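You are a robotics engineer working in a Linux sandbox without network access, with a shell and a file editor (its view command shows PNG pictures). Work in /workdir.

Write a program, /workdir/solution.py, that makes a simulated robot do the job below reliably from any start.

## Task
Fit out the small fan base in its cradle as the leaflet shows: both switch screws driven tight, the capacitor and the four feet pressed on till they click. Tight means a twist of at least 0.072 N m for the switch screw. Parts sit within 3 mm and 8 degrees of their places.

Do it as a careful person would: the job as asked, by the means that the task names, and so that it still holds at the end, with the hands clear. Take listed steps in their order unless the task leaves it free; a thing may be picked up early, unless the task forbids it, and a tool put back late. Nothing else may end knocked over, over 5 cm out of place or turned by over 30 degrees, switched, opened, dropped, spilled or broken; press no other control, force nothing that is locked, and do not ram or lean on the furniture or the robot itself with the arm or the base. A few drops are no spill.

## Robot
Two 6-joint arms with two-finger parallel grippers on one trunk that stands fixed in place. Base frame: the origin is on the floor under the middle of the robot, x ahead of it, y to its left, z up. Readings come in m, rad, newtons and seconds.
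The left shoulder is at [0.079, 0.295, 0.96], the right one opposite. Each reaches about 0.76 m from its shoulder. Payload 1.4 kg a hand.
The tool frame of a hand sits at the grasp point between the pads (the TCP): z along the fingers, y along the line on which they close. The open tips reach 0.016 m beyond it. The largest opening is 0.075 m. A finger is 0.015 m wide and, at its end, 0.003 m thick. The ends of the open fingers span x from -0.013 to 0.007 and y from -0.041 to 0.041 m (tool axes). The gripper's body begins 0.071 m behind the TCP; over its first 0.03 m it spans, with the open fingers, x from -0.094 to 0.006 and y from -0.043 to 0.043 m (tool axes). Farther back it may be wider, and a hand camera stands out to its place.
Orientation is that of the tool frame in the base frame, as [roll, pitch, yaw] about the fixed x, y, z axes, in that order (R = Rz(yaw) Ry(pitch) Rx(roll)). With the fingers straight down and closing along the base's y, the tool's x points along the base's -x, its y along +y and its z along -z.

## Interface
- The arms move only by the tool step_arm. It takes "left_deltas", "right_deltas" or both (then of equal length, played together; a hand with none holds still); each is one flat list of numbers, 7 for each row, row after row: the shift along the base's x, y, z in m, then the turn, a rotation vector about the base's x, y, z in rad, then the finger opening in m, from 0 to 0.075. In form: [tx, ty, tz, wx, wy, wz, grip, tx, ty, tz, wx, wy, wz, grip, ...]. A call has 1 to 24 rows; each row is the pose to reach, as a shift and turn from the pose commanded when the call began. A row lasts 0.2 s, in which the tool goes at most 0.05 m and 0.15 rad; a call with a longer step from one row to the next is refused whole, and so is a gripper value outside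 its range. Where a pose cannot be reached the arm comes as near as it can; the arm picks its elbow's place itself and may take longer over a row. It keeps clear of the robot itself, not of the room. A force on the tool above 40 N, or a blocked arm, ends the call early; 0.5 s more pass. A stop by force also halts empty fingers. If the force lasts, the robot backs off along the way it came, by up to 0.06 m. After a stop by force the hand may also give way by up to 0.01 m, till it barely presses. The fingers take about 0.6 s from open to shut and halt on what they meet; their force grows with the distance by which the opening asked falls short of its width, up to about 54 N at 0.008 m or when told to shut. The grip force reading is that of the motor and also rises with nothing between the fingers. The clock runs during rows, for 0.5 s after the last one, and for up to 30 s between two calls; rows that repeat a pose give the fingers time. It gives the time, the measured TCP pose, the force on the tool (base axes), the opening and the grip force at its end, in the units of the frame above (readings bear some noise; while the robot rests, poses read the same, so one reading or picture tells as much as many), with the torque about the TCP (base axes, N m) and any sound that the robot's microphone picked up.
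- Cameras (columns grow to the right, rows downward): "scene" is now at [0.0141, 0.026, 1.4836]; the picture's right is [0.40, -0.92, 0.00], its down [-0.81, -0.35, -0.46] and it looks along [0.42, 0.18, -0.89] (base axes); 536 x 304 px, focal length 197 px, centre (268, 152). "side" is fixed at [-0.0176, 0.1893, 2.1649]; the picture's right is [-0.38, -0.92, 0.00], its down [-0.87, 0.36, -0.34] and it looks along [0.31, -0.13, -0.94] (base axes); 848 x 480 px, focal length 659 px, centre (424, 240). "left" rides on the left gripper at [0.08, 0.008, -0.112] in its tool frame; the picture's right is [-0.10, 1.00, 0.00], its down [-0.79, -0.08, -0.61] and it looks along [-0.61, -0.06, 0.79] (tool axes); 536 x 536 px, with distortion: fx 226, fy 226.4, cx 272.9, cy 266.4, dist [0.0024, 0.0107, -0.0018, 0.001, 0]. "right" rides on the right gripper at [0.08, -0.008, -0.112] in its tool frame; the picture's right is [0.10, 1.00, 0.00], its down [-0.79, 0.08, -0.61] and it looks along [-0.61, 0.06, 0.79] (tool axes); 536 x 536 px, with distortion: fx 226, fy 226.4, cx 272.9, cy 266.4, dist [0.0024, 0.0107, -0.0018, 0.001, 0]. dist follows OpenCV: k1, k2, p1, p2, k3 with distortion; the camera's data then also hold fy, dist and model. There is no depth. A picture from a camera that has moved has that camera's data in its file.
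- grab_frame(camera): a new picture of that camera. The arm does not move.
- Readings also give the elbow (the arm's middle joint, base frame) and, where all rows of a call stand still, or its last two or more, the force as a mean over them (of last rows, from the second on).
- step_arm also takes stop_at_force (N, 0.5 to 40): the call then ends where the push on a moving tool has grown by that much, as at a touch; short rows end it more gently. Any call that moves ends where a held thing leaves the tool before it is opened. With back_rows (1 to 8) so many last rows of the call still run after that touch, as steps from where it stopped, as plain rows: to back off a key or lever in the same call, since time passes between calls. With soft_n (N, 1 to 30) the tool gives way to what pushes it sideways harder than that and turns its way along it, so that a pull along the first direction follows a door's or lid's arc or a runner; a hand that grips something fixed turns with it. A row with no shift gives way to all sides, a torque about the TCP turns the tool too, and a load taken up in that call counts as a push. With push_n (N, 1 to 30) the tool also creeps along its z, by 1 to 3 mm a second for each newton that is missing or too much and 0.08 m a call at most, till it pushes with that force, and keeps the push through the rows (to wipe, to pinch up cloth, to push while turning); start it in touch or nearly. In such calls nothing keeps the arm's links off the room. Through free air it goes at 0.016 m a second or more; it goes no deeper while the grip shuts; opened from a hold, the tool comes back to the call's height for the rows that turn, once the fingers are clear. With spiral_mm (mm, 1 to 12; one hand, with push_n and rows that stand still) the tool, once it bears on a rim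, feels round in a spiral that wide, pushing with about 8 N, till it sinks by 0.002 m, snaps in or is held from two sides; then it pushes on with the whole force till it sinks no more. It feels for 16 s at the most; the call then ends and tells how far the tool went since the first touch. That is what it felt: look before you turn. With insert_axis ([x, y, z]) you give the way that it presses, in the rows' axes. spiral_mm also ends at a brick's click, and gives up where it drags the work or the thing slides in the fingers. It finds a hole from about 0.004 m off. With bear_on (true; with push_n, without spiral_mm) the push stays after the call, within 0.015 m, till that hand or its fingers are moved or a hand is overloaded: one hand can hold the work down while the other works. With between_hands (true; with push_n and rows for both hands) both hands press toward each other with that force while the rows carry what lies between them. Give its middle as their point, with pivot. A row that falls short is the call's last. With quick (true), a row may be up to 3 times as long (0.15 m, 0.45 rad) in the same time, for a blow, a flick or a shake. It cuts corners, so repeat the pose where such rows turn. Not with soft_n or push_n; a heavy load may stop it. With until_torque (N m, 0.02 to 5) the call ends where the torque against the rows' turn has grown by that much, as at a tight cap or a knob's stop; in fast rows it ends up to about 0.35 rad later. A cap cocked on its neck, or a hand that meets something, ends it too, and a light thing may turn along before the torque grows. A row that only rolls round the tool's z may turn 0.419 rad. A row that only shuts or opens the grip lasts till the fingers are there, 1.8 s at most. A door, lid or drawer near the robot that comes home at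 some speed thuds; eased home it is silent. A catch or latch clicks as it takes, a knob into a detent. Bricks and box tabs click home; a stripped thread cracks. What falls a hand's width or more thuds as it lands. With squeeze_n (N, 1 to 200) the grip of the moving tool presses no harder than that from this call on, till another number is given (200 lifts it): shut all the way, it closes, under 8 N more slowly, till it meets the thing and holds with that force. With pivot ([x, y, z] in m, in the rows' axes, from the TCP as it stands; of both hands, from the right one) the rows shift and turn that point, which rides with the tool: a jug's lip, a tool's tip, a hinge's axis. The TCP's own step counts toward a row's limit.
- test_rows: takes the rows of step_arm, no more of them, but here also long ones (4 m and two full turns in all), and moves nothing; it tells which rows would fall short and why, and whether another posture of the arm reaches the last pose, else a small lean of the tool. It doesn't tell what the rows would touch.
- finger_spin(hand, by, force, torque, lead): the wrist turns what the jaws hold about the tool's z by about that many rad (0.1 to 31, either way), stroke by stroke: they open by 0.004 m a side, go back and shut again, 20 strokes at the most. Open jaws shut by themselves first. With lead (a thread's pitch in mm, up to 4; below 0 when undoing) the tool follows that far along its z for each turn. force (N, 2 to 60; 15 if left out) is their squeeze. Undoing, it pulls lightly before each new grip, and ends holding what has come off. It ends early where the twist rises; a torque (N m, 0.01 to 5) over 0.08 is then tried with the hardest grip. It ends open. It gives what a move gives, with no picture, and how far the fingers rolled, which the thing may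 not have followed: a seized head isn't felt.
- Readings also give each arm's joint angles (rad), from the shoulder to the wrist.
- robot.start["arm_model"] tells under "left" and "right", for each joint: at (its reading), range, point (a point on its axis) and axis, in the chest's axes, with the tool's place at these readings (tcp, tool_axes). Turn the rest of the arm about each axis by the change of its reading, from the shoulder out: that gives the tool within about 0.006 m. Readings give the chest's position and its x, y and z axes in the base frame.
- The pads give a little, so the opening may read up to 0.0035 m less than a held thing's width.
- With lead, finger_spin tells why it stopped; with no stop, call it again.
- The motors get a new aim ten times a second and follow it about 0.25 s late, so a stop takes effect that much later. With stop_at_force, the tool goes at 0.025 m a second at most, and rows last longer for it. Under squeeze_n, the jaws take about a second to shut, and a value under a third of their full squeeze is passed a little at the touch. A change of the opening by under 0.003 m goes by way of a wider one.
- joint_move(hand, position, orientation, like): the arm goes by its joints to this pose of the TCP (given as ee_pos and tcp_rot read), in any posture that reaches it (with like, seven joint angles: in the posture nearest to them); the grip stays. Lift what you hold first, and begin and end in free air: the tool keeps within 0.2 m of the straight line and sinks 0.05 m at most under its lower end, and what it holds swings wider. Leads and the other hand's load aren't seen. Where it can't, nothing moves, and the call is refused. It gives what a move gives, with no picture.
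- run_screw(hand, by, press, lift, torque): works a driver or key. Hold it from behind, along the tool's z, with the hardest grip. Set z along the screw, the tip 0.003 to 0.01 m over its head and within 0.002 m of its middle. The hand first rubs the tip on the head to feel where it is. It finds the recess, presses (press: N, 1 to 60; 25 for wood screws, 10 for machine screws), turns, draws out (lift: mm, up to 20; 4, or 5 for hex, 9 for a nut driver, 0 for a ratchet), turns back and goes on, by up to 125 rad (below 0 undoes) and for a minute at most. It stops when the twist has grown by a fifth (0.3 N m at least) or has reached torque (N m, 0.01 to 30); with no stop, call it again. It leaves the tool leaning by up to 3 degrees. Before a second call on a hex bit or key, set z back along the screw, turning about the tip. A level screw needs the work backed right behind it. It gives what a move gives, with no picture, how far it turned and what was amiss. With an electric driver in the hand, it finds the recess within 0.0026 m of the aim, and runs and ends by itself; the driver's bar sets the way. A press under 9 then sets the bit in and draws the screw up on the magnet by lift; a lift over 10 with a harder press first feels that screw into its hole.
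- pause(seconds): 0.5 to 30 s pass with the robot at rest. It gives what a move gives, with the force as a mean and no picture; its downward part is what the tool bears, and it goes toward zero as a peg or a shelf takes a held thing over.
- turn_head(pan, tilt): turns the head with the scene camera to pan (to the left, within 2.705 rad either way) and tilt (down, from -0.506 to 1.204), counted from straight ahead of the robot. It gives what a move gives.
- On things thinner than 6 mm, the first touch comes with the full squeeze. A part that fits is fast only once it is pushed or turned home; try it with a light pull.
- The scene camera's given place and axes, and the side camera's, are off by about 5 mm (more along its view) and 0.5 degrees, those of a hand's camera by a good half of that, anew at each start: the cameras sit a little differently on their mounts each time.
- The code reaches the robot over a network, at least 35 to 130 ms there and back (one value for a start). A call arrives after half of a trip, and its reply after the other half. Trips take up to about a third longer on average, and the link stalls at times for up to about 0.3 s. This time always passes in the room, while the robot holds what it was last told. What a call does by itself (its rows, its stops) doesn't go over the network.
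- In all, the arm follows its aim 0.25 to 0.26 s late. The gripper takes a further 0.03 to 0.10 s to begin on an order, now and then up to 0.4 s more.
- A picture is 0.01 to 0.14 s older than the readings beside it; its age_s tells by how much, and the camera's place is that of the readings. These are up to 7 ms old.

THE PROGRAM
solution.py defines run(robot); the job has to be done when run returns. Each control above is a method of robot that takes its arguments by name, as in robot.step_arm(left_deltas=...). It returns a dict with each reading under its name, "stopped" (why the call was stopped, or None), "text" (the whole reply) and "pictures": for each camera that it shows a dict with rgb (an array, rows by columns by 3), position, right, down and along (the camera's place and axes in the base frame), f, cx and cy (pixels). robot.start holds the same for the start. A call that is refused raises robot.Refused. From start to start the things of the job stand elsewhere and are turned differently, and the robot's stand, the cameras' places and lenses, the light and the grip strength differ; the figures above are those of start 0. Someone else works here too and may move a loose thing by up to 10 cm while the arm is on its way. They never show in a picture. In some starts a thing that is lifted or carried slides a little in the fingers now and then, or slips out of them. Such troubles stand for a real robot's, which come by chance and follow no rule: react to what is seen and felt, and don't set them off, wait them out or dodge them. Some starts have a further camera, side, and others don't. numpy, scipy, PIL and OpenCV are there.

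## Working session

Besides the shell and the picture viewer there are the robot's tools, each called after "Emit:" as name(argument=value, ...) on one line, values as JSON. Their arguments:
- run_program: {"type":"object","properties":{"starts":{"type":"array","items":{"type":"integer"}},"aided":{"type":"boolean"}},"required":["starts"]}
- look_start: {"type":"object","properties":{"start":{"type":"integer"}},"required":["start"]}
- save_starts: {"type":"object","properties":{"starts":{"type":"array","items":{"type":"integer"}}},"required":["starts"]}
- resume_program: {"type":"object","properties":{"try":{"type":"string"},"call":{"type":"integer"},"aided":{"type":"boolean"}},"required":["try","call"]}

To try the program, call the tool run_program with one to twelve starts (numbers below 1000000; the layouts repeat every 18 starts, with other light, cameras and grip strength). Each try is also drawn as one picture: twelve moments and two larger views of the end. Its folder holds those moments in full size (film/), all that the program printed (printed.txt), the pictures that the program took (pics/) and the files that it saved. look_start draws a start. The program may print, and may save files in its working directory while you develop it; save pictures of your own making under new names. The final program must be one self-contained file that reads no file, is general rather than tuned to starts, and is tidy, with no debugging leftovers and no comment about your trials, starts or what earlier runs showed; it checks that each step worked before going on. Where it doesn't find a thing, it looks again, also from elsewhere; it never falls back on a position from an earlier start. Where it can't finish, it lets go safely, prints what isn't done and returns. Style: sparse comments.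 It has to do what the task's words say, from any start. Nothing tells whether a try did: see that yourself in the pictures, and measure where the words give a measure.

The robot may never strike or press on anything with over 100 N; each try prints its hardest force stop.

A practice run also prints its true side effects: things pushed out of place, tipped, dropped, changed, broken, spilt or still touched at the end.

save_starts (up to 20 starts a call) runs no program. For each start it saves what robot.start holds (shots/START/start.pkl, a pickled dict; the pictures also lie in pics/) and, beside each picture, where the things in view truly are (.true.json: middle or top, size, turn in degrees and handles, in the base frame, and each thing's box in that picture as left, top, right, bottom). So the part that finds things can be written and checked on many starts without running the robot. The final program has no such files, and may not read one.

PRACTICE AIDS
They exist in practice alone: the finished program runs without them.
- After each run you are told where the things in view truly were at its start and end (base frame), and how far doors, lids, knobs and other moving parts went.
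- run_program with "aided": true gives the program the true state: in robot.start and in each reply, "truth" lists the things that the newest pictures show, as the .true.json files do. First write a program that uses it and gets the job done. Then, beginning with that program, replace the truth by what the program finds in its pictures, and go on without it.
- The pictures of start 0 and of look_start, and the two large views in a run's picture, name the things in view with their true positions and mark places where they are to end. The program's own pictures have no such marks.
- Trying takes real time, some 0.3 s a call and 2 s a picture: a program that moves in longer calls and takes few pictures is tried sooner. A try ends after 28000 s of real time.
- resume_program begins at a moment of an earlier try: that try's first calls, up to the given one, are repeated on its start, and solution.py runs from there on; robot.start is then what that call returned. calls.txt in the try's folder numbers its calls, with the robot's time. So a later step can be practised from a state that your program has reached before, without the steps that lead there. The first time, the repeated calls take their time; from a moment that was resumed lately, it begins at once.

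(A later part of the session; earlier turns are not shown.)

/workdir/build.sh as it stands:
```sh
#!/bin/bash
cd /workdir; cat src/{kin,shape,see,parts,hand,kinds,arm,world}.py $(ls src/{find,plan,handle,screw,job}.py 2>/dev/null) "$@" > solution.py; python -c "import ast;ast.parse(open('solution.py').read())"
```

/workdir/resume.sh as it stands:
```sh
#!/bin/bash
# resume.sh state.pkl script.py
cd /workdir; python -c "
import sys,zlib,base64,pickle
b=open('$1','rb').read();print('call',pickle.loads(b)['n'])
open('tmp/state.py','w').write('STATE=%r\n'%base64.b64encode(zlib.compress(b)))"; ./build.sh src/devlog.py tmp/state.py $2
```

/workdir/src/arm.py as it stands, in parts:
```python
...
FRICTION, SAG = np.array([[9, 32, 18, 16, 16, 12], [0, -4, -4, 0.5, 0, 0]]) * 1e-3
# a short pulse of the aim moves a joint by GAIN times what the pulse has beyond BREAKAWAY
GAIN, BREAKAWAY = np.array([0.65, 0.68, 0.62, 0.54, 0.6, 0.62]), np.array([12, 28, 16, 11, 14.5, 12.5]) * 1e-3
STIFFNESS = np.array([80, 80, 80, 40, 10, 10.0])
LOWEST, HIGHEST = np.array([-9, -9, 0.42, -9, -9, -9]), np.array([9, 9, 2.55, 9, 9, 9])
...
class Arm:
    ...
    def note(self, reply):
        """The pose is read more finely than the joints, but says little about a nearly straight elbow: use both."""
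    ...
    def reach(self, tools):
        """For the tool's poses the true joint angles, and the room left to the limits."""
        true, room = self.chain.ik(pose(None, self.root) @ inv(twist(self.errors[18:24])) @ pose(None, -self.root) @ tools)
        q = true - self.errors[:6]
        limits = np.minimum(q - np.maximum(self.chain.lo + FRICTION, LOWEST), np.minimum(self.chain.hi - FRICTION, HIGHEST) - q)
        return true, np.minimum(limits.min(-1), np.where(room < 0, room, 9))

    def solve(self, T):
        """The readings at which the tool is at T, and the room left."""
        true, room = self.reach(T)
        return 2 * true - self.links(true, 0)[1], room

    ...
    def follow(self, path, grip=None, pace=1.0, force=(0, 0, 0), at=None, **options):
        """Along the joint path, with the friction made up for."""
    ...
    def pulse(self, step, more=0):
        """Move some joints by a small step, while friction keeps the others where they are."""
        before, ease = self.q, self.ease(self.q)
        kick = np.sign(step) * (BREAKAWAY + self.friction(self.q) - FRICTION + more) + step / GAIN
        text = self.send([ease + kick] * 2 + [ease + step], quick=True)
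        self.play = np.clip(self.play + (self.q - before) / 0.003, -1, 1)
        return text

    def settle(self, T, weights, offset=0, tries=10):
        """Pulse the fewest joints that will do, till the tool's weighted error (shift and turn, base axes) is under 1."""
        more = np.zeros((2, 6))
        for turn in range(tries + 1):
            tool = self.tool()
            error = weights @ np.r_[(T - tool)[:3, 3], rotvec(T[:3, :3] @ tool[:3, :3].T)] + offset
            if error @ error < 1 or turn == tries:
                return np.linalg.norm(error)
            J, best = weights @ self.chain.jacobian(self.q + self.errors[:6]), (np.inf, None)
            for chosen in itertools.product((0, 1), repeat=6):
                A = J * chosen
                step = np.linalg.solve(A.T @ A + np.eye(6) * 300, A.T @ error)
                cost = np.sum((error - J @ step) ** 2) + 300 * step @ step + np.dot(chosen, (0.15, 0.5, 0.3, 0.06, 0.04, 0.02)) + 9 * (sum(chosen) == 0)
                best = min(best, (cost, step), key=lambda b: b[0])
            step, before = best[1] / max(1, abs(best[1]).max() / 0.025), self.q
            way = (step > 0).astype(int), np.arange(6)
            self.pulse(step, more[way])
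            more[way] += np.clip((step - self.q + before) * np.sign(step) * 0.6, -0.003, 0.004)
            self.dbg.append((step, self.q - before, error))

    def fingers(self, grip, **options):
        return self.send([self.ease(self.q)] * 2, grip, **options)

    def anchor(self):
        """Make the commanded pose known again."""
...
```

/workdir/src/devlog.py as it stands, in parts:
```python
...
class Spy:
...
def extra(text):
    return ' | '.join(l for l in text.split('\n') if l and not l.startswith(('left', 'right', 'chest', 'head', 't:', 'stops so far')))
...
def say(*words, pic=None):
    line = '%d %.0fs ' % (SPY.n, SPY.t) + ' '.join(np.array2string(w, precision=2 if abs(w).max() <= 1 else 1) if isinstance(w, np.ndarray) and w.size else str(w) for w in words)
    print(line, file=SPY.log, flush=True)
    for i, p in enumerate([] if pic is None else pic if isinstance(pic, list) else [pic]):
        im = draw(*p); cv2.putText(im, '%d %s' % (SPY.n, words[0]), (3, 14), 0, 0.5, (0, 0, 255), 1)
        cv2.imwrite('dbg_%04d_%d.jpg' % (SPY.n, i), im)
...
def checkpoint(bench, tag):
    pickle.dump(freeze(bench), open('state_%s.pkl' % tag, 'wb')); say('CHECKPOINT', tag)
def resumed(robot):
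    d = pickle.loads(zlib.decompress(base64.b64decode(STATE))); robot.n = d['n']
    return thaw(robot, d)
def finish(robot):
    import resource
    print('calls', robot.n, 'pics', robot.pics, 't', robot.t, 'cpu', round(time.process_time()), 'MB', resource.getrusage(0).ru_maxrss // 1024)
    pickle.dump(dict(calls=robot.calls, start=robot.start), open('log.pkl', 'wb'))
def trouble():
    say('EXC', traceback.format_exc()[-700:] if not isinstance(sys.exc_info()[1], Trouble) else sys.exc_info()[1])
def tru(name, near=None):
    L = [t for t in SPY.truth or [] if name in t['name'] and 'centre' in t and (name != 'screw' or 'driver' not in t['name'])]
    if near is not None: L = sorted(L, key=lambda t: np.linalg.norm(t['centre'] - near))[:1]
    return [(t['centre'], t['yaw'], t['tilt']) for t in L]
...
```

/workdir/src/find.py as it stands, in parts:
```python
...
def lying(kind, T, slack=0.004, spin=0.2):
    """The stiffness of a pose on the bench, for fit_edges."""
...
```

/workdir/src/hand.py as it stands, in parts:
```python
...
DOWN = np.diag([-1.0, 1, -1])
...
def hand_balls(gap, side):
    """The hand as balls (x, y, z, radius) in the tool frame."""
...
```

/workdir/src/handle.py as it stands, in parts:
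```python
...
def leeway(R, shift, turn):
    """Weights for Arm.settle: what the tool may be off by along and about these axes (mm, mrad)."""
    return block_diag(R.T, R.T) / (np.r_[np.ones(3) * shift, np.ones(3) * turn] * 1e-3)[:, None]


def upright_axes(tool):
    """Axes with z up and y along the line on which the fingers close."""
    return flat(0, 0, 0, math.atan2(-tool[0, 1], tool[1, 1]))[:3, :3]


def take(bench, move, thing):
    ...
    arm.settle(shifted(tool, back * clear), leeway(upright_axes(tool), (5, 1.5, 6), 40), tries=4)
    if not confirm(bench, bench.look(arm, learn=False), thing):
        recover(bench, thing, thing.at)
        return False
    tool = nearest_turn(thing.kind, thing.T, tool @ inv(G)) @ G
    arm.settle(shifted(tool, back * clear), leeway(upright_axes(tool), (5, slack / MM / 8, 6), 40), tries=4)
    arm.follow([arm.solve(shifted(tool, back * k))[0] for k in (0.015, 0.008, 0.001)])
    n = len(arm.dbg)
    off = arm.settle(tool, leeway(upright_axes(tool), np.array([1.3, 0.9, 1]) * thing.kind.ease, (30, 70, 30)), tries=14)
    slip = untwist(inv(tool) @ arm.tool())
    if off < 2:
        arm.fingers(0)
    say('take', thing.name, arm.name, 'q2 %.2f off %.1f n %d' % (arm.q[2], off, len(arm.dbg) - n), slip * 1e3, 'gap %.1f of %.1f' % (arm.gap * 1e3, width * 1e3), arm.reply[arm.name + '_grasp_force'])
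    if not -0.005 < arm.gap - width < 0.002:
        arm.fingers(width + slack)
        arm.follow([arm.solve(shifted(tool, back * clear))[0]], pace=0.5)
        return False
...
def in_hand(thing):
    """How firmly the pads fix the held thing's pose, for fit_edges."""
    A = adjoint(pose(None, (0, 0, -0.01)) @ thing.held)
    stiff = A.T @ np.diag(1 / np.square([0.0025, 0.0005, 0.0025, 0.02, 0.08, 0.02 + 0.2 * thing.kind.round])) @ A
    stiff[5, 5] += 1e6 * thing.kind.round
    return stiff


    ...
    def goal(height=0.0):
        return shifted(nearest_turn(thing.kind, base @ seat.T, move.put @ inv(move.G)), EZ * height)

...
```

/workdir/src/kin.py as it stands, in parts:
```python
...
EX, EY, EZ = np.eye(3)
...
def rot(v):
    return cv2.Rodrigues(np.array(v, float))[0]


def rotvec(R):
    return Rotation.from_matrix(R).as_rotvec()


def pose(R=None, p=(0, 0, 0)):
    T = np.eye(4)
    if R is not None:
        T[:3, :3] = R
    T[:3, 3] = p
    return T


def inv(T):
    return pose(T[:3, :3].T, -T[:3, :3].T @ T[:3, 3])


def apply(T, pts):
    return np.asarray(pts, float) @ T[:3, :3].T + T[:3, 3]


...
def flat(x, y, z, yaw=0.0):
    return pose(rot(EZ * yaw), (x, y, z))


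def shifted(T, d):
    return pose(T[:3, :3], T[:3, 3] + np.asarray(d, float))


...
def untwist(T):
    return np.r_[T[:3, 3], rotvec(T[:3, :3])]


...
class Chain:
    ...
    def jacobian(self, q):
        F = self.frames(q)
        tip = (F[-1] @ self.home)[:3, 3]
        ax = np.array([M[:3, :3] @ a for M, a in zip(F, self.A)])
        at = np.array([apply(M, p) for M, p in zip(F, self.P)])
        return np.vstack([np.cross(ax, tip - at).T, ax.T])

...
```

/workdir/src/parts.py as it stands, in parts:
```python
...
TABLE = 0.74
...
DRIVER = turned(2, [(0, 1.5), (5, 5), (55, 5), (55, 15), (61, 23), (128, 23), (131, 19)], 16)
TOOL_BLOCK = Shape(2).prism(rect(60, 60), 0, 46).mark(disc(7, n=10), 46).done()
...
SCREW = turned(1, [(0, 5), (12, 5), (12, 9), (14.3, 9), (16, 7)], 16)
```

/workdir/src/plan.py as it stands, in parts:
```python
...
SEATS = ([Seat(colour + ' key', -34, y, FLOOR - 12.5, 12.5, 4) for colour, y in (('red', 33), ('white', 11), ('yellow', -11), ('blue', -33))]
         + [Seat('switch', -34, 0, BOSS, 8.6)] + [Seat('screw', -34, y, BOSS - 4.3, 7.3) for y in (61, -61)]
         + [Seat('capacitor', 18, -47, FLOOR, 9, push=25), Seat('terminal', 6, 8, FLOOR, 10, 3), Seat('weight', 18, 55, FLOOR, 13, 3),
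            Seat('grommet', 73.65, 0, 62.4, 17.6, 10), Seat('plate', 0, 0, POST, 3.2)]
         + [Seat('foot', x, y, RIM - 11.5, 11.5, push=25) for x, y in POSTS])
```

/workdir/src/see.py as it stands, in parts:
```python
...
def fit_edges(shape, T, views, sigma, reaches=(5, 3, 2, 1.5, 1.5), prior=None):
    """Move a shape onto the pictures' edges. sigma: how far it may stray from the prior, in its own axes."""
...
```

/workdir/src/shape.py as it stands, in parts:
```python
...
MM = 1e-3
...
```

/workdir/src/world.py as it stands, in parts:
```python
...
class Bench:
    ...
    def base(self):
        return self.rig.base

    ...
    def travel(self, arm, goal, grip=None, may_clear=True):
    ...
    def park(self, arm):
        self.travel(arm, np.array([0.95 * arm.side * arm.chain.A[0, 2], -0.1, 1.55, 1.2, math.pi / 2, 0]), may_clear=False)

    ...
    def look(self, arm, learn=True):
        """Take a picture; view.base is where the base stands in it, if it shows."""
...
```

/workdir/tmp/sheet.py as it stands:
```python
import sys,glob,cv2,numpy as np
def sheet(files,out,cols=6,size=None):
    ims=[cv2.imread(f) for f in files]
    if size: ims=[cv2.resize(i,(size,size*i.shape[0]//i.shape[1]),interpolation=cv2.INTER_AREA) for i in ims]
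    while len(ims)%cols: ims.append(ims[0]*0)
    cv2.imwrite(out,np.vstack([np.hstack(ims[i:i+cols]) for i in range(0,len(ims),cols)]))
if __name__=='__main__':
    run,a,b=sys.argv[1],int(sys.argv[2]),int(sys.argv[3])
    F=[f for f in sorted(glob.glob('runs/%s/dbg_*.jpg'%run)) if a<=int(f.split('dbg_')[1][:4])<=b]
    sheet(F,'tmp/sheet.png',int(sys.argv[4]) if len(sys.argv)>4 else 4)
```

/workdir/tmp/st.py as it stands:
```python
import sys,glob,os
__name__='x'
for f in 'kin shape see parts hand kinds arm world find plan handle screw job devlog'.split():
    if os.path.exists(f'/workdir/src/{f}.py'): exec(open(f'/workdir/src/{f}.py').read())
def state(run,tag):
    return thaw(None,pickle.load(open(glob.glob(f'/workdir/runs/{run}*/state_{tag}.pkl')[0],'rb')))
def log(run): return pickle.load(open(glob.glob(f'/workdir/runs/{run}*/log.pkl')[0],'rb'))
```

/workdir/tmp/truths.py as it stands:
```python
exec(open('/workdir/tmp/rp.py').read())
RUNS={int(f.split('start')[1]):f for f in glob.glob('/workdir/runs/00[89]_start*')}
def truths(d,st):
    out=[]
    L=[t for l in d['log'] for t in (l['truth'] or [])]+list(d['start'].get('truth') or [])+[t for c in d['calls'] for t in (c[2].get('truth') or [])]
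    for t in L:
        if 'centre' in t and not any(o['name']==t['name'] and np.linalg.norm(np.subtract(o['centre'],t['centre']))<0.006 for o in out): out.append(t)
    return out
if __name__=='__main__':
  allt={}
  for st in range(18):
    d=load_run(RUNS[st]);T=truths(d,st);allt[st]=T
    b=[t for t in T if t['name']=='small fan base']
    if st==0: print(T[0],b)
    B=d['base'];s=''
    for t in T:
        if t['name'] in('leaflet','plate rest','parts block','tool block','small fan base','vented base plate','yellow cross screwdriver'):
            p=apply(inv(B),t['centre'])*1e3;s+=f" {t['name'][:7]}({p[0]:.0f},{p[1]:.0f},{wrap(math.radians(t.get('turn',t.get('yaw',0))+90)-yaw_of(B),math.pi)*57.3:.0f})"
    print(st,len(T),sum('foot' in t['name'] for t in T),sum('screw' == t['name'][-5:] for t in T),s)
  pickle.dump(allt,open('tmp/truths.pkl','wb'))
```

```bash
cd /workdir; cat > tmp/e2.py <<'E'
def run(robot):
    robot=Spy(robot)
    try:
        W=resumed(robot);arm=W.arms[0]
        for a in W.arms: a.note(robot.start);a.anchor()
        W.park(W.arms[1])
        seat=SEATS[5];base=W.base
        th=min([t for t in W.things if t.name=='screw'],key=lambda t:np.linalg.norm(t.at-apply(base,seat.T[:3,3])))
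        th.T=None
        R=W.base[:3,:3]@flat(0,0,0,math.pi/2*0)[:3,:3]
        best=None
        for yaw in np.radians(np.arange(0,360,10)):
            T=pose(rot(EZ*yaw)@DOWN,apply(base,seat.T[:3,3]+(0,0,0.0245)))
            q,room=arm.solve(T);c=W.room(arm,T,hand_balls(18,1))[0]
            if room>0.1 and (best is None or min(c,0.004)-0.001*abs(q[5])>best[0]): best=(min(c,0.004)-0.001*abs(q[5]),T,q)
        T=best[1];say('grip',best[0],best[2])
        W.travel(arm,arm.solve(shifted(T,EZ*0.03))[0],0.018)
        for h in (0.03,0.012,0.0):
            arm.follow([arm.solve(shifted(T,EZ*h))[0]],pace=0.3)
            for k in range(3):
                v=W.look(arm,learn=False);T=pose(T[:3,:3],apply(v.base,seat.T[:3,3]+(0,0,0.0245)))
                if arm.settle(shifted(T,EZ*h),leeway(np.eye(3),1,30),tries=0)<1: break
                arm.settle(shifted(T,EZ*h),leeway(np.eye(3),1,30),tries=2)
        at=apply(base,seat.T[:3,3])
        def show(tag):
            v=W.look(arm,learn=False);say(tag,tru('screw',at),arm.q,arm.reply['left_ft_torque'],pic=(v,SCREW,(v.base if v.base is not None else base)@seat.T))
        show('there')
        for k in range(14):
            arm.note(robot.finger_spin(hand='left',by=1.4 if k<2 else 5.6,force=15,torque=0.04,lead=0.8));show('spin')
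            if 'twist' in arm.reply['text'] or 'torque' in extra(arm.reply['text']): break
        checkpoint(W,'snug')
        for tq in (0.05,0.072,0.09,0.12,0.15,0.2,0.25,0.3,0.4,0.6):
            arm.note(robot.finger_spin(hand='left',by=1.5,force=15,torque=tq,lead=0.8));show('tq %.3f'%tq)
    except Exception: trouble()
    finish(robot)
E
./resume.sh runs/012_start2/state_6.pkl tmp/e2.py
```

```text
call 141
```

Emit:
resume_program(try="012_start2", call=141, aided=true)

```text
start 2: the program ran to its end; ended at 470 s after 47 calls; force stops 0; side effects: none; picture: runs/020_start2/film.png
truly, at the start (base frame, m): red piano key middle [0.333, 0.214, 0.753], turned 179.0 degrees; white piano key middle [0.138, 0.537, 0.753], turned -44.0 degrees; yellow piano key middle [0.176, 0.432, 0.753], turned 179.0 degrees; blue piano key middle [0.303, 0.35, 0.753], turned 175.0 degrees; piano switch middle [0.402, 0.262, 0.751], turned -45.0 degrees; ballast weight middle [0.609, 0.367, 0.749], turned -165.0 degrees; terminal block middle [0.559, 0.103, 0.747], turned 112.0 degrees; cord grommet middle [0.309, 0.486, 0.748], turned 149.0 degrees; vented base plate middle [0.248, 0.639, 0.757], turned 67.0 degrees; switch screw middle [0.421, 0.134, 0.748], turned 177.0 degrees; run capacitor middle [0.506, 0.179, 0.753], turned -127.0 degrees; push-in foot middle [0.534, 0.509, 0.752], turned -157.0 degrees; push-in foot middle [0.481, 0.568, 0.752], turned -120.0 degrees; push-in foot middle [0.655, 0.331, 0.752], turned -86.0 degrees; push-in foot middle [0.488, 0.098, 0.752], turned 150.0 degrees; small fan base middle [0.442, 0.428, 0.787], turned -45.0 degrees
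truly, at the end (base frame, m): red piano key middle [0.333, 0.214, 0.753], turned 179.0 degrees; white piano key middle [0.138, 0.537, 0.753], turned -44.0 degrees; yellow piano key middle [0.176, 0.432, 0.753], turned 179.0 degrees; blue piano key middle [0.303, 0.35, 0.753], turned 175.0 degrees; piano switch middle [0.417, 0.404, 0.804], turned -45.0 degrees; ballast weight middle [0.609, 0.367, 0.749], turned -165.0 degrees; terminal block middle [0.559, 0.103, 0.747], turned 112.0 degrees; cord grommet middle [0.309, 0.486, 0.748], turned 149.0 degrees; vented base plate middle [0.248, 0.639, 0.757], turned 67.0 degrees; switch screw middle [0.46, 0.361, 0.797], turned -92.0 degrees; switch screw middle [0.374, 0.447, 0.797], turned 166.0 degrees; run capacitor middle [0.506, 0.179, 0.753], turned -127.0 degrees; push-in foot middle [0.534, 0.509, 0.752], turned -157.0 degrees; push-in foot middle [0.481, 0.568, 0.752], turned -120.0 degrees; push-in foot middle [0.655, 0.331, 0.752], turned -86.0 degrees; push-in foot middle [0.488, 0.098, 0.752], turned 150.0 degrees
calls 188 pics 19 t 469.8 cpu 2 MB 111
```

```bash
cd /workdir; d=$(ls -d runs/* | tail -1); echo $d; cut -c1-400 $d/log.txt
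```

```text
runs/020_start2
145 371s grip 3.8209573299159e-05 [-0.5  0.5  1.9  0.8  1.6  1.2]
166 391s there [([0.374, 0.447, 0.797], -174.0, 0)] [-0.5  0.5  1.8  0.8  1.6  1.2] [0.0, 0.0, 0.01]
167 403s   !! finger_spin fingers rolled: 0.052 | strokes: 2 | stopped: the twist at the wrist rose to the torque asked for
168 403s spin [([0.375, 0.447, 0.797], 170.0, 0)] [-0.5  0.5  1.8  0.8  1.6  1. ] [-0.03, 0.04, -0.08]
168 403s CHECKPOINT snug
169 445s   !! finger_spin stopped: the force on the tool changed by as much as was asked; the commanded pose is now the measured one | fingers rolled: 0.0 | strokes: 1
170 445s tq 0.050 [([0.374, 0.447, 0.797], 166.0, 0)] [-0.5  0.5  1.7  0.9  1.6  0.6] [0.12, 0.18, 0.01]
171 452s   !! finger_spin fingers rolled: 0.0 | strokes: 0 | stopped: the jaws are shut, and hold nothing
172 452s tq 0.072 [([0.374, 0.447, 0.797], 166.0, 0)] [-0.5  0.5  1.7  0.9  1.6  0.6] [-0.03, -0.02, 0.0]
173 454s   !! finger_spin fingers rolled: 0.0 | strokes: 0 | stopped: the jaws are shut, and hold nothing
174 454s tq 0.090 [([0.374, 0.447, 0.797], 166.0, 0)] [-0.5  0.5  1.7  0.9  1.6  0.6] [-0.01, 0.0, 0.0]
175 456s   !! finger_spin fingers rolled: 0.0 | strokes: 0 | stopped: the jaws are shut, and hold nothing
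176 456s tq 0.120 [([0.374, 0.447, 0.797], 166.0, 0)] [-0.5  0.5  1.7  0.9  1.6  0.6] [0.01, 0.04, 0.03]
177 458s   !! finger_spin fingers rolled: 0.0 | strokes: 0 | stopped: the jaws are shut, and hold nothing
178 458s tq 0.150 [([0.374, 0.447, 0.797], 166.0, 0)] [-0.5  0.5  1.7  0.9  1.6  0.6] [0.0, -0.01, 0.03]
179 461s   !! finger_spin fingers rolled: 0.0 | strokes: 0 | stopped: the jaws are shut, and hold nothing
180 461s tq 0.200 [([0.374, 0.447, 0.797], 166.0, 0)] [-0.5  0.5  1.7  0.9  1.6  0.6] [0.0, 0.0, 0.03]
181 463s   !! finger_spin fingers rolled: 0.0 | strokes: 0 | stopped: the jaws are shut, and hold nothing
182 463s tq 0.250 [([0.374, 0.447, 0.797], 166.0, 0)] [-0.5  0.5  1.7  0.9  1.6  0.6] [-0.02, -0.02, 0.02]
183 465s   !! finger_spin fingers rolled: 0.0 | strokes: 0 | stopped: the jaws are shut, and hold nothing
184 465s tq 0.300 [([0.374, 0.447, 0.797], 166.0, 0)] [-0.5  0.5  1.7  0.9  1.6  0.6] [0.0, 0.0, 0.03]
185 468s   !! finger_spin fingers rolled: 0.0 | strokes: 0 | stopped: the jaws are shut, and hold nothing
186 468s tq 0.400 [([0.374, 0.447, 0.797], 166.0, 0)] [-0.5  0.5  1.7  0.9  1.6  0.6] [0.02, -0.01, -0.01]
187 470s   !! finger_spin fingers rolled: 0.0 | strokes: 0 | stopped: the jaws are shut, and hold nothing
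188 470s tq 0.600 [([0.374, 0.447, 0.797], 166.0, 0)] [-0.5  0.5  1.7  0.9  1.6  0.6] [0.0, 0.01, -0.01]
```

```bash
cd /workdir; cat tmp/orb.py | head -50; python - <<'E'
import re
s=open('src/arm.py').read()
a=s.index('    def settle(');b=s.index('    def fingers(')
s=s[:a]+'''    def settle(self, goal, weights, offset=0, tries=10):
        """Pulse the joints that serve best, till the tool's weighted error (shift and turn, base axes) is under 1.
        goal gives the wanted pose anew after each pulse, as the play in the gears shows only in pictures."""
        more = np.zeros((2, 6))
        for turn in range(tries + 1):
            T, tool = goal(), self.tool()
            error = weights @ np.r_[(T - tool)[:3, 3], rotvec(T[:3, :3] @ tool[:3, :3].T)] + offset
            if error @ error < 1 or turn == tries:
                return np.linalg.norm(error)
            J, best = weights @ self.chain.jacobian(self.q + self.errors[:6]), (np.inf, None)
            risk = 0.02 + 0.15 * np.sum((J * SCATTER) ** 2, 0)
            for chosen in list(itertools.product((0, 1), repeat=6))[1:]:
                A = J * chosen
                step = np.linalg.solve(A.T @ A + np.eye(6) * 300, A.T @ error)
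                cost = np.sum((error - J @ step) ** 2) + 300 * step @ step + np.dot(chosen, np.minimum(risk, 0.7))
                best = min(best, (cost, step), key=lambda b: b[0])
            step, before = best[1] / max(1, abs(best[1]).max() / 0.025), self.q
            way = (step > 0).astype(int), np.arange(6)
            self.pulse(step, more[way])
            more[way] += np.clip((step - self.q + before) * np.sign(step) * 0.6, -0.003, 0.004)
            self.dbg.append((step, self.q - before, error))

'''+s[b:]
s=s.replace("STIFFNESS = ","SCATTER = np.array([2.5, 2, 4, 2, 1.3, 1.5]) * 1e-3\nSTIFFNESS = ",1)
s=s.replace("[0.65, 0.68, 0.62,","[0.8, 0.68, 0.62,")
open('src/arm.py','w').write(s)
s=open('src/handle.py').read()
s=s.replace("arm.settle(shifted(","arm.settle(lambda: shifted(").replace("arm.settle(tool,","arm.settle(lambda: tool,")
open('src/handle.py','w').write(s)
E
cat > src/screw.py <<'E'


# ---------------------------------------------------------------- driving the screws

def driver_grip(lean, height):
    return pose(rot(-EY * math.radians(lean)) @ DOWN, (0, 0, height * MM))


def sweep(bench, arm, G, at, lifts, but=None):
    """The longest run of turns, clockwise, through which the hand can hold the upright driver with its tip at the point."""
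    yaws = math.atan2(*(at - arm.root)[1::-1]) + np.radians(np.arange(180, -181, -5))
    ok = np.ones(len(yaws), bool)
    for lift in lifts:
        tools = np.array([flat(*(at + EZ * lift), yaw) @ G for yaw in yaws])
        ok &= arm.reach(tools)[1] > 0.03
        if ok.any():
            ok[ok] = bench.room(arm, tools[ok], hand_balls(23, arm.side), but=but, alone=True) > 0.005
    names = ndimage.label(ok)[0]
    return yaws[names == np.bincount(names[ok]).argmax()] if ok.any() else yaws[:0]
E
cat > tmp/t.py <<'E'
exec(open('/workdir/tmp/st.py').read())
W=state('012_start2','6');arm=W.arms[0]
D=[t for t in W.things if t.name=='driver'][0];print(D.T[:3,3]*1e3,D.T[:3,2],[(t.name,t.at*1e3) for t in W.things if 'block' in t.name])
for lean in (50,55,60,65,70):
  for h in (76,85,100):
    G=driver_grip(lean,h)
    print(lean,h,'take',np.degrees(sweep(W,arm,G,D.T[:3,3],(0,0.055),D))[[0,-1]] if len(sweep(W,arm,G,D.T[:3,3],(0,0.055),D)) else None,[len(sweep(W,arm,G,apply(W.base,SEATS[i].T[:3,3]+(0,0,0.009)),(0,0.012)))*5-5 for i in (5,6)])
E
python tmp/t.py
```

```text
exec(open('/workdir/tmp/replay.py').read())
AZ=np.radians(np.arange(0,360,3));RZ=np.array([flat(0,0,0,a) for a in AZ])
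def run_len(ok):
    if ok.all(): return 360
    k=np.argmin(ok);o=np.roll(ok,-k);best=c=0
    for x in o: c=c+1 if x else 0;best=max(best,c)
    return max(best-1,0)*3
def feas(W,a,T,G,q2,but=None):
    tools=T@RZ@G;q,room=a.reach(tools);ok=(room>0.02)&(q[:,2]>q2)
    if ok.any(): ok[ok]=W.room(a,tools[ok],hand_balls(23,a.side),but=but,alone=True)>0.003
    return ok
AL=(0,20,35,50,60,70,80,90,-90,-70,-50)
for st in map(int,sys.argv[1:]):
    W=true_bench(st);dr=[t for t in W.things if t.name=='driver']
    if not dr: print(st,'no driver');continue
    dr=dr[0];W.things.append(Thing('switch',W.base@SEATS[4].T,0))
    print(st,'base',(W.base[:2,3]*1e3).round(),'driver',(dr.T[:2,3]*1e3).round())
    for a in W.arms:
        s=''
        for al in AL:
            best=None
            for h in (0.085,0.12):
                G=pose(rot(-EY*math.radians(al))@DOWN,(0,0,h));D=pose(None,dr.T[:3,3])
                sw=[run_len(feas(W,a,W.base@flat(-0.034,y,0.062),G,0.6)) for y in (0.061,-0.061)]
                tk=(feas(W,a,D,G,0.5,dr)&feas(W,a,shifted(D,EZ*0.05),G,0.5,dr)).any()
                c=(min(sw)+sum(sw)/9+20*tk,'%d%s:%d/%d%s'%(al,'lh'[h>0.1],*sw,'T'*int(tk)),max(sw)+tk)
                best=max(best or c,c)
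            if best[2]: s+=' '+best[1]
        print('   ',a.name[0],s)
[726.5 268.6 745.1] [-0.1  0.1  1. ] [('parts block', array([581.1, 241.2, 749.8])), ('tool block', array([717.2, 272.8, 763.3]))]
50 76 take [ 17.3 -22.7] [65, 180]
50 85 take [ 12.3 -17.7] [70, 180]
50 100 take [ 12.3 -17.7] [80, 180]
55 76 take [ 27.3 -32.7] [50, 175]
55 85 take [ 27.3 -32.7] [50, 170]
55 100 take [ 27.3 -32.7] [55, 170]
60 76 take [ 37.3 -42.7] [40, 75]
60 85 take [ 37.3 -42.7] [45, 170]
60 100 take [ 32.3 -37.7] [45, 170]
65 76 take [ 42.3 -47.7] [35, 55]
65 85 take [ 42.3 -47.7] [35, 55]
65 100 take [ 42.3 -47.7] [35, 60]
70 76 take [-17.7 -52.7] [25, 45]
70 85 take [ 47.3 -52.7] [25, 45]
70 100 take [ 42.3 -47.7] [25, 50]
```

```bash
cd /workdir; cat > tmp/t.py <<'E'
exec(open('/workdir/tmp/st.py').read())
W=state('012_start2','6');arm=W.arms[0]
for lean in (0,20,30,40,50,60,70):
  for i in (5,6):
    G=driver_grip(lean,100);at=apply(W.base,SEATS[i].T[:3,3]+(0,0,0.009))
    yaws = math.atan2(*(at - arm.root)[1::-1]) + np.radians(np.arange(180, -181, -5))
    tools = np.array([flat(*at, yaw) @ G for yaw in yaws]);q,r=arm.reach(tools);c=W.room(arm,tools,hand_balls(23,1),alone=True)
    lim=np.minimum(q-np.maximum(arm.chain.lo+FRICTION,LOWEST),np.minimum(arm.chain.hi-FRICTION,HIGHEST)-q).argmin(1)
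    print('%2d'%lean,i,''.join('c' if cc<0.005 else '.' if rr>0.03 else str(l) for rr,cc,l in zip(r,c,lim)))
E
python tmp/t.py; python tmp/orb.py 2 9 2>&1 | tail; cat tmp/replay.py | head -40
```

```text
 0 5 555555555555.................................................555555555555
 0 6 555555555555................................................5555555555555
20 5 55555555555555............................................555555555555555
20 6 55555555555555.............................................55555555555555
30 5 555555555555555..........................................5555555555555555
30 6 555555555555555..........................................5555555555555555
40 5 5555555555555555........................................55555555555555555
40 6 55555533355555533.......................................33555555333555555
50 5 555555555555555555.................222................5555555555555555555
50 6 555553333333333333.....................................333333333333355555
60 5 5533333555555555555..........222222222222222.........55555555555553333355
60 6 5553333333333333335...................................5333333333333333555
70 5 ccc333333335555555555......2222222222222222222......5555555555ccc3333333c
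70 6 33333333333333333355...........22222222222..........5553333ccc3333333ccc3
2 no driver
9 no driver
import os;os.environ['SRC']='kin shape see parts hand kinds arm world find plan'
__name__='x'
exec(open('/workdir/tmp/truths.py').read())
TR=pickle.load(open('tmp/truths.pkl','rb'))
SHORT={'ballast weight':'weight','cord grommet':'grommet','piano switch':'switch','push-in foot':'foot','run capacitor':'capacitor','switch screw':'screw','terminal block':'terminal','vented base plate':'plate','yellow cross screwdriver':'driver'}
def short(n): return SHORT.get(n,n.replace('piano ',''))
def true_base(st):
    t=[t for t in TR[st] if t['name']=='small fan base'][0];return flat(t['centre'][0],t['centre'][1],TABLE,math.radians(t['yaw']+90))
def true_bench(st):
    """bench with things from the truth and clutter from the pictures"""
    d=load_run(RUNS[st]);W=bench_of(d);M=W.base@inv(true_base(st));views=[]
    F=pickle.load(open(f'tmp/found{st}.pkl','rb'))[0]
    for t in TR[st]:
        n=short(t['name'])
        if n in KINDS:
            k=KINDS[n];r={58:1,90:2,180:3,78:1}.get(t['tilt'],0);c=apply(M,t['centre'])
            th=Thing(n,flat(c[0],c[1],TABLE,math.radians(t['yaw']+90)+yaw_of(M))@k.rests[r],r);W.things.append(th)
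    for n,r,T in F:
        if n in('driver','tool block','parts block') and not any(t.name==n for t in W.things): W.things.append(Thing(n,T,0))
    for l in d['log']:
        v=View(pic_of(d,l['call']));v.arm=W.arms[HANDS.index(l['arm'])];v.q,v.play,v.gap=l['q'],l['play'],l['gap'];v.beside=(flat(0,0,3),0.075);W.dress(v);views.append(v)
    W.clutter=Clutter(W.base,[(v,screened(W,v,True)) for v in views]);W.ceiling=TABLE
    W.front=min(apply(inv(W.base),t.at)[0] for t in W.things)
    return W
```

```bash
cd /workdir; cat > tmp/e2.py <<'E'
def run(robot):
    robot=Spy(robot)
    try:
        W=resumed(robot);arm=W.arms[0]
        for a in W.arms: a.note(robot.start);a.anchor()
        W.park(W.arms[1])
        D=[t for t in W.things if t.name=='driver'][0];B=[t for t in W.things if t.name=='tool block'][0]
        D.T=pose(None,np.r_[B.T[:2,3],TABLE+0.0055])
        G=driver_grip(50,100)
        yaws=sweep(W,arm,G,D.T[:3,3],(0,0.055),D);yaw=yaws[len(yaws)//2];say('yaws',np.degrees(yaws))
        tool=flat(*D.T[:3,3],yaw)@G
        views=[]
        for back in (0.09,0.045):
            W.travel(arm,arm.solve(shifted(tool,-tool[:3,2]*back))[0],0.05)
            v=W.look(arm,learn=False);views.append(v);v.hiders=[h for h in v.hiders if h[1] is not B.T and h[1] is not D.T]
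            fb=fit_edges(TOOL_BLOCK,B.T,[v],lying(B.kind,B.T),(8,6,4,3,2,1.5))
            fd=fit_edges(DRIVER,D.T,[v],lying(D.kind,D.T),(8,6,4,3,2,1.5))
            say('driver',fb.share,fb.T[:3,3]*1e3,fd.share,fd.T[:3,3]*1e3,fd.T[:3,2],tru('screwdriver'),pic=[(v,TOOL_BLOCK,fb.T),(v,DRIVER,fd.T)])
            B.T,D.T=fb.T,fd.T
            tool=pose(rot(EZ*yaw)@G[:3,:3],apply(D.T,G[:3,3]))
        checkpoint(W,'seen')
        arm.settle(lambda:shifted(tool,-tool[:3,2]*0.04),leeway(upright_axes(tool),(5,2,6),40),tries=4)
        arm.follow([arm.solve(shifted(tool,-tool[:3,2]*k))[0] for k in (0.02,0.01,0.001)])
        say('settle',arm.settle(lambda:tool,leeway(upright_axes(tool),(2,1.5,2),30)))
        arm.fingers(0);say('gap',arm.gap,tru('screwdriver'))
        held=inv(arm.tool())@D.T;held[1,3]=0
        D.held,D.T,arm.load=held,None,D
        v=W.look(arm,learn=False);say('gripped',tru('screwdriver'),pic=(v,DRIVER,arm.tool()@D.held))
        T=arm.tool();say(arm.follow([arm.solve(shifted(T,EZ*h))[0] for h in (0.01,0.02,0.03,0.04,0.05,0.06)],pace=0.3))
        v=W.look(arm,learn=False);say('lifted',tru('screwdriver'),pic=(v,DRIVER,arm.tool()@D.held))
        at=apply(W.base,SEATS[6].T[:3,3]+(0,0,0.016))
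        yaws=sweep(W,arm,G,at,(-0.007,0.006));say('yaws',np.degrees(yaws[[0,-1]]))
        mid=yaws[len(yaws)//2]
        for k in (1,0,-1):
            W.travel(arm,arm.solve(flat(*(at+EZ*0.02),mid+k*1.0)@G)[0])
            v=W.look(arm,learn=False);v.hiders=v.hiders[:1]
            f=fit_edges(DRIVER,arm.tool()@D.held,[v],in_hand(D),(6,4,3,2,1.5))
            say('hover',v.share,f.share,untwist(inv(arm.tool()@D.held)@f.T)*1e3,tru('screwdriver'),pic=(v,DRIVER,f.T))
        checkpoint(W,'hover')
    except Exception: trouble()
    finish(robot)
E
./resume.sh runs/012_start2/state_6.pkl tmp/e2.py
```

```text
call 141
```

Emit:
resume_program(try="012_start2", call=141, aided=true)

```text
start 2: the program ran to its end; ended at 397 s after 23 calls; force stops 0; side effects: fb driver is still touched; picture: runs/021_start2/film.png
truly, at the start (base frame, m): red piano key middle [0.333, 0.214, 0.753], turned 179.0 degrees; white piano key middle [0.138, 0.537, 0.753], turned -44.0 degrees; yellow piano key middle [0.176, 0.432, 0.753], turned 179.0 degrees; blue piano key middle [0.303, 0.35, 0.753], turned 175.0 degrees; piano switch middle [0.402, 0.262, 0.751], turned -45.0 degrees; ballast weight middle [0.609, 0.367, 0.749], turned -165.0 degrees; terminal block middle [0.559, 0.103, 0.747], turned 112.0 degrees; cord grommet middle [0.309, 0.486, 0.748], turned 149.0 degrees; vented base plate middle [0.248, 0.639, 0.757], turned 67.0 degrees; switch screw middle [0.421, 0.134, 0.748], turned 177.0 degrees; run capacitor middle [0.506, 0.179, 0.753], turned -127.0 degrees; push-in foot middle [0.534, 0.509, 0.752], turned -157.0 degrees; push-in foot middle [0.481, 0.568, 0.752], turned -120.0 degrees; push-in foot middle [0.655, 0.331, 0.752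], turned -86.0 degrees; push-in foot middle [0.488, 0.098, 0.752], turned 150.0 degrees; small fan base middle [0.442, 0.428, 0.787], turned -45.0 degrees
truly, at the end (base frame, m): red piano key middle [0.333, 0.214, 0.753], turned 179.0 degrees; white piano key middle [0.138, 0.537, 0.753], turned -44.0 degrees; blue piano key middle [0.303, 0.35, 0.753], turned 175.0 degrees; piano switch middle [0.417, 0.404, 0.804], turned -45.0 degrees; ballast weight middle [0.609, 0.367, 0.749], turned -165.0 degrees; terminal block middle [0.559, 0.103, 0.747], turned 112.0 degrees; vented base plate middle [0.248, 0.639, 0.757], turned 67.0 degrees; switch screw middle [0.46, 0.36, 0.797], turned -93.0 degrees; run capacitor middle [0.506, 0.179, 0.753], turned -127.0 degrees; push-in foot middle [0.534, 0.509, 0.752], turned -157.0 degrees; push-in foot middle [0.481, 0.568, 0.752], turned -120.0 degrees; push-in foot middle [0.655, 0.331, 0.752], turned -86.0 degrees; push-in foot middle [0.488, 0.098, 0.752], turned 150.0 degrees; yellow cross screwdriver middle [0.459, 0.36, 0.882], turned -93.0 degrees; small fan base middle [0.441, 0.428, 0.787], turned -45.0 degrees; parts block middle [0.576, 0.244, 0.75], turned -45.0 degrees
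calls 164 pics 7 t 396.7 cpu 1 MB 118
```

```bash
cd /workdir; d=$(ls -d runs/* | tail -1); echo $d; cut -c1-300 $d/log.txt; python tmp/sheet.py ${d#runs/} 0 999 5; ls $d/pics
```

```text
runs/021_start2
145 371s yaws [ 17.6  12.6   7.6   2.6  -2.4  -7.4 -12.4 -17.4 -22.4]
147 374s driver 0.888030888030888 [719.  273.3 739.6] 0.46017699115044247 [723.4 273.3 746.4] [-0.05  0.01  1.  ] [([0.713, 0.275, 0.811], -47.0, 1)]
149 376s driver 0.8918918918918919 [718.4 274.  738.5] 0.4864864864864865 [728.  273.5 747.7] [-0.13  0.02  0.99] [([0.713, 0.275, 0.811], -47.0, 1)]
149 376s CHECKPOINT seen
154 382s settle 0.8148183000900014
155 383s gap 0.0224 [([0.714, 0.276, 0.811], -47.0, 1)]
156 383s gripped [([0.714, 0.276, 0.811], -47.0, 1)]
157 385s True
158 385s lifted [([0.71, 0.276, 0.859], -47.0, 1)]
158 385s yaws [ 98.4 -81.6]
160 389s hover 0.9081272084805654 0.6242424242424243 [-2.5 -1.5 -0.3 -2.4 21.4  0.1] []
162 393s hover 0.9111111111111111 0.4117647058823529 [  0.1  -2.4  -0.7 -20.8  26.8   0.1] [([0.46, 0.36, 0.886], -36.0, 1)]
164 397s hover 0.9458333333333333 0.46551724137931033 [ -1.1  -1.9  -0.7 -19.2  42.6   0. ] [([0.459, 0.36, 0.882], -93.0, 2)]
164 397s CHECKPOINT hover
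177_left.json
177_left.png
183_left.json
183_left.png
185_left.json
185_left.png
193_left.json
193_left.png
195_left.json
195_left.png
197_left.json
197_left.png
199_left.json
199_left.png
201_left.json
201_left.png
```

View /workdir/tmp/sheet.png

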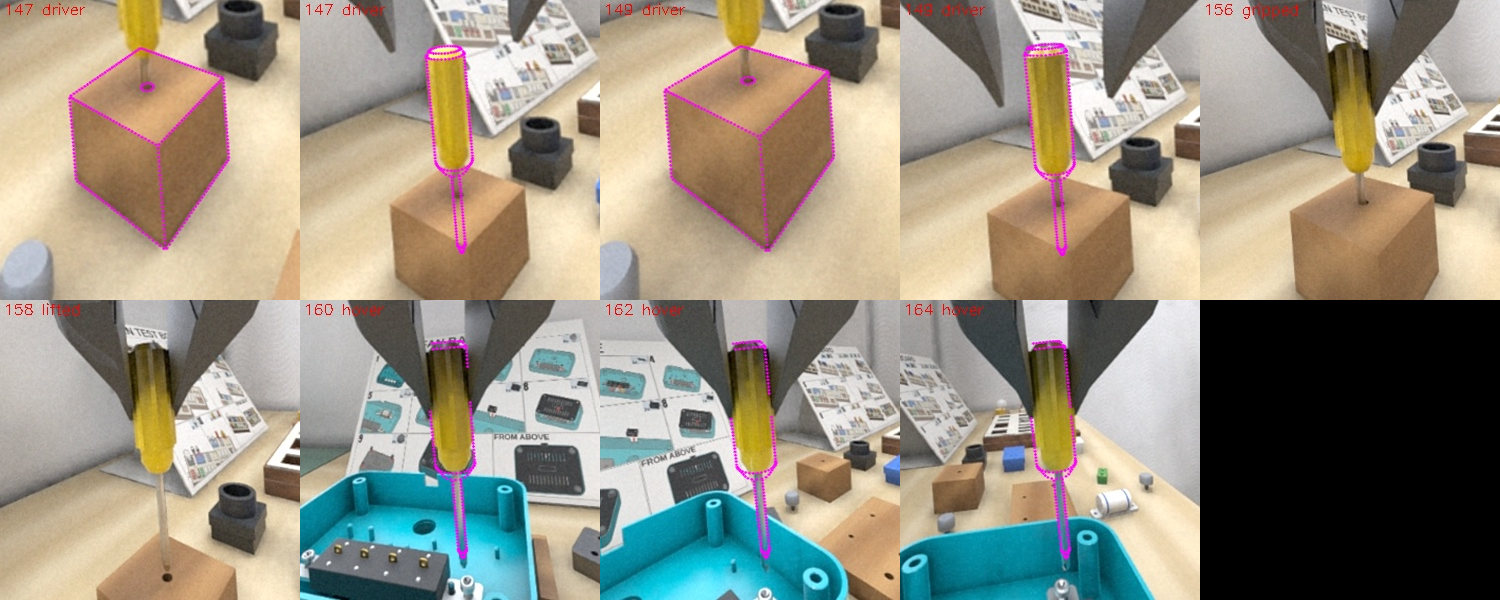

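```bash
cd /workdir; ls; wc -l src/*.py; ls runs | tail -30; cat build.sh resume.sh
```

```text
build.sh
pics
resume.sh
runs
shots
solution.py
src
start0
tmp
  267 src/arm.py
   31 src/devarm.py
   74 src/devlog.py
  297 src/find.py
   54 src/hand.py
  253 src/handle.py
  138 src/kin.py
   84 src/kinds.py
  108 src/parts.py
  101 src/plan.py
   19 src/screw.py
  159 src/see.py
  107 src/shape.py
  194 src/world.py
 1886 total
014_start6
014_start7
015_start0
016_start0
016_start1
016_start20
016_start21
017_start14
017_start17
017_start2
017_start20
017_start26
017_start32
017_start35
017_start38
017_start50
017_start8
018_start12
018_start14
018_start2
018_start20
018_start32
019_start104
019_start14
019_start32
019_start50
019_start68
019_start86
020_start2
021_start2
#!/bin/bash
cd /workdir; cat src/{kin,shape,see,parts,hand,kinds,arm,world}.py $(ls src/{find,plan,handle,screw,job}.py 2>/dev/null) "$@" > solution.py; python -c "import ast;ast.parse(open('solution.py').read())"
#!/bin/bash
# resume.sh state.pkl script.py
cd /workdir; python -c "
import sys,zlib,base64,pickle
b=open('$1','rb').read();print('call',pickle.loads(b)['n'])
open('tmp/state.py','w').write('STATE=%r\n'%base64.b64encode(zlib.compress(b)))"; ./build.sh src/devlog.py tmp/state.py $2
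```

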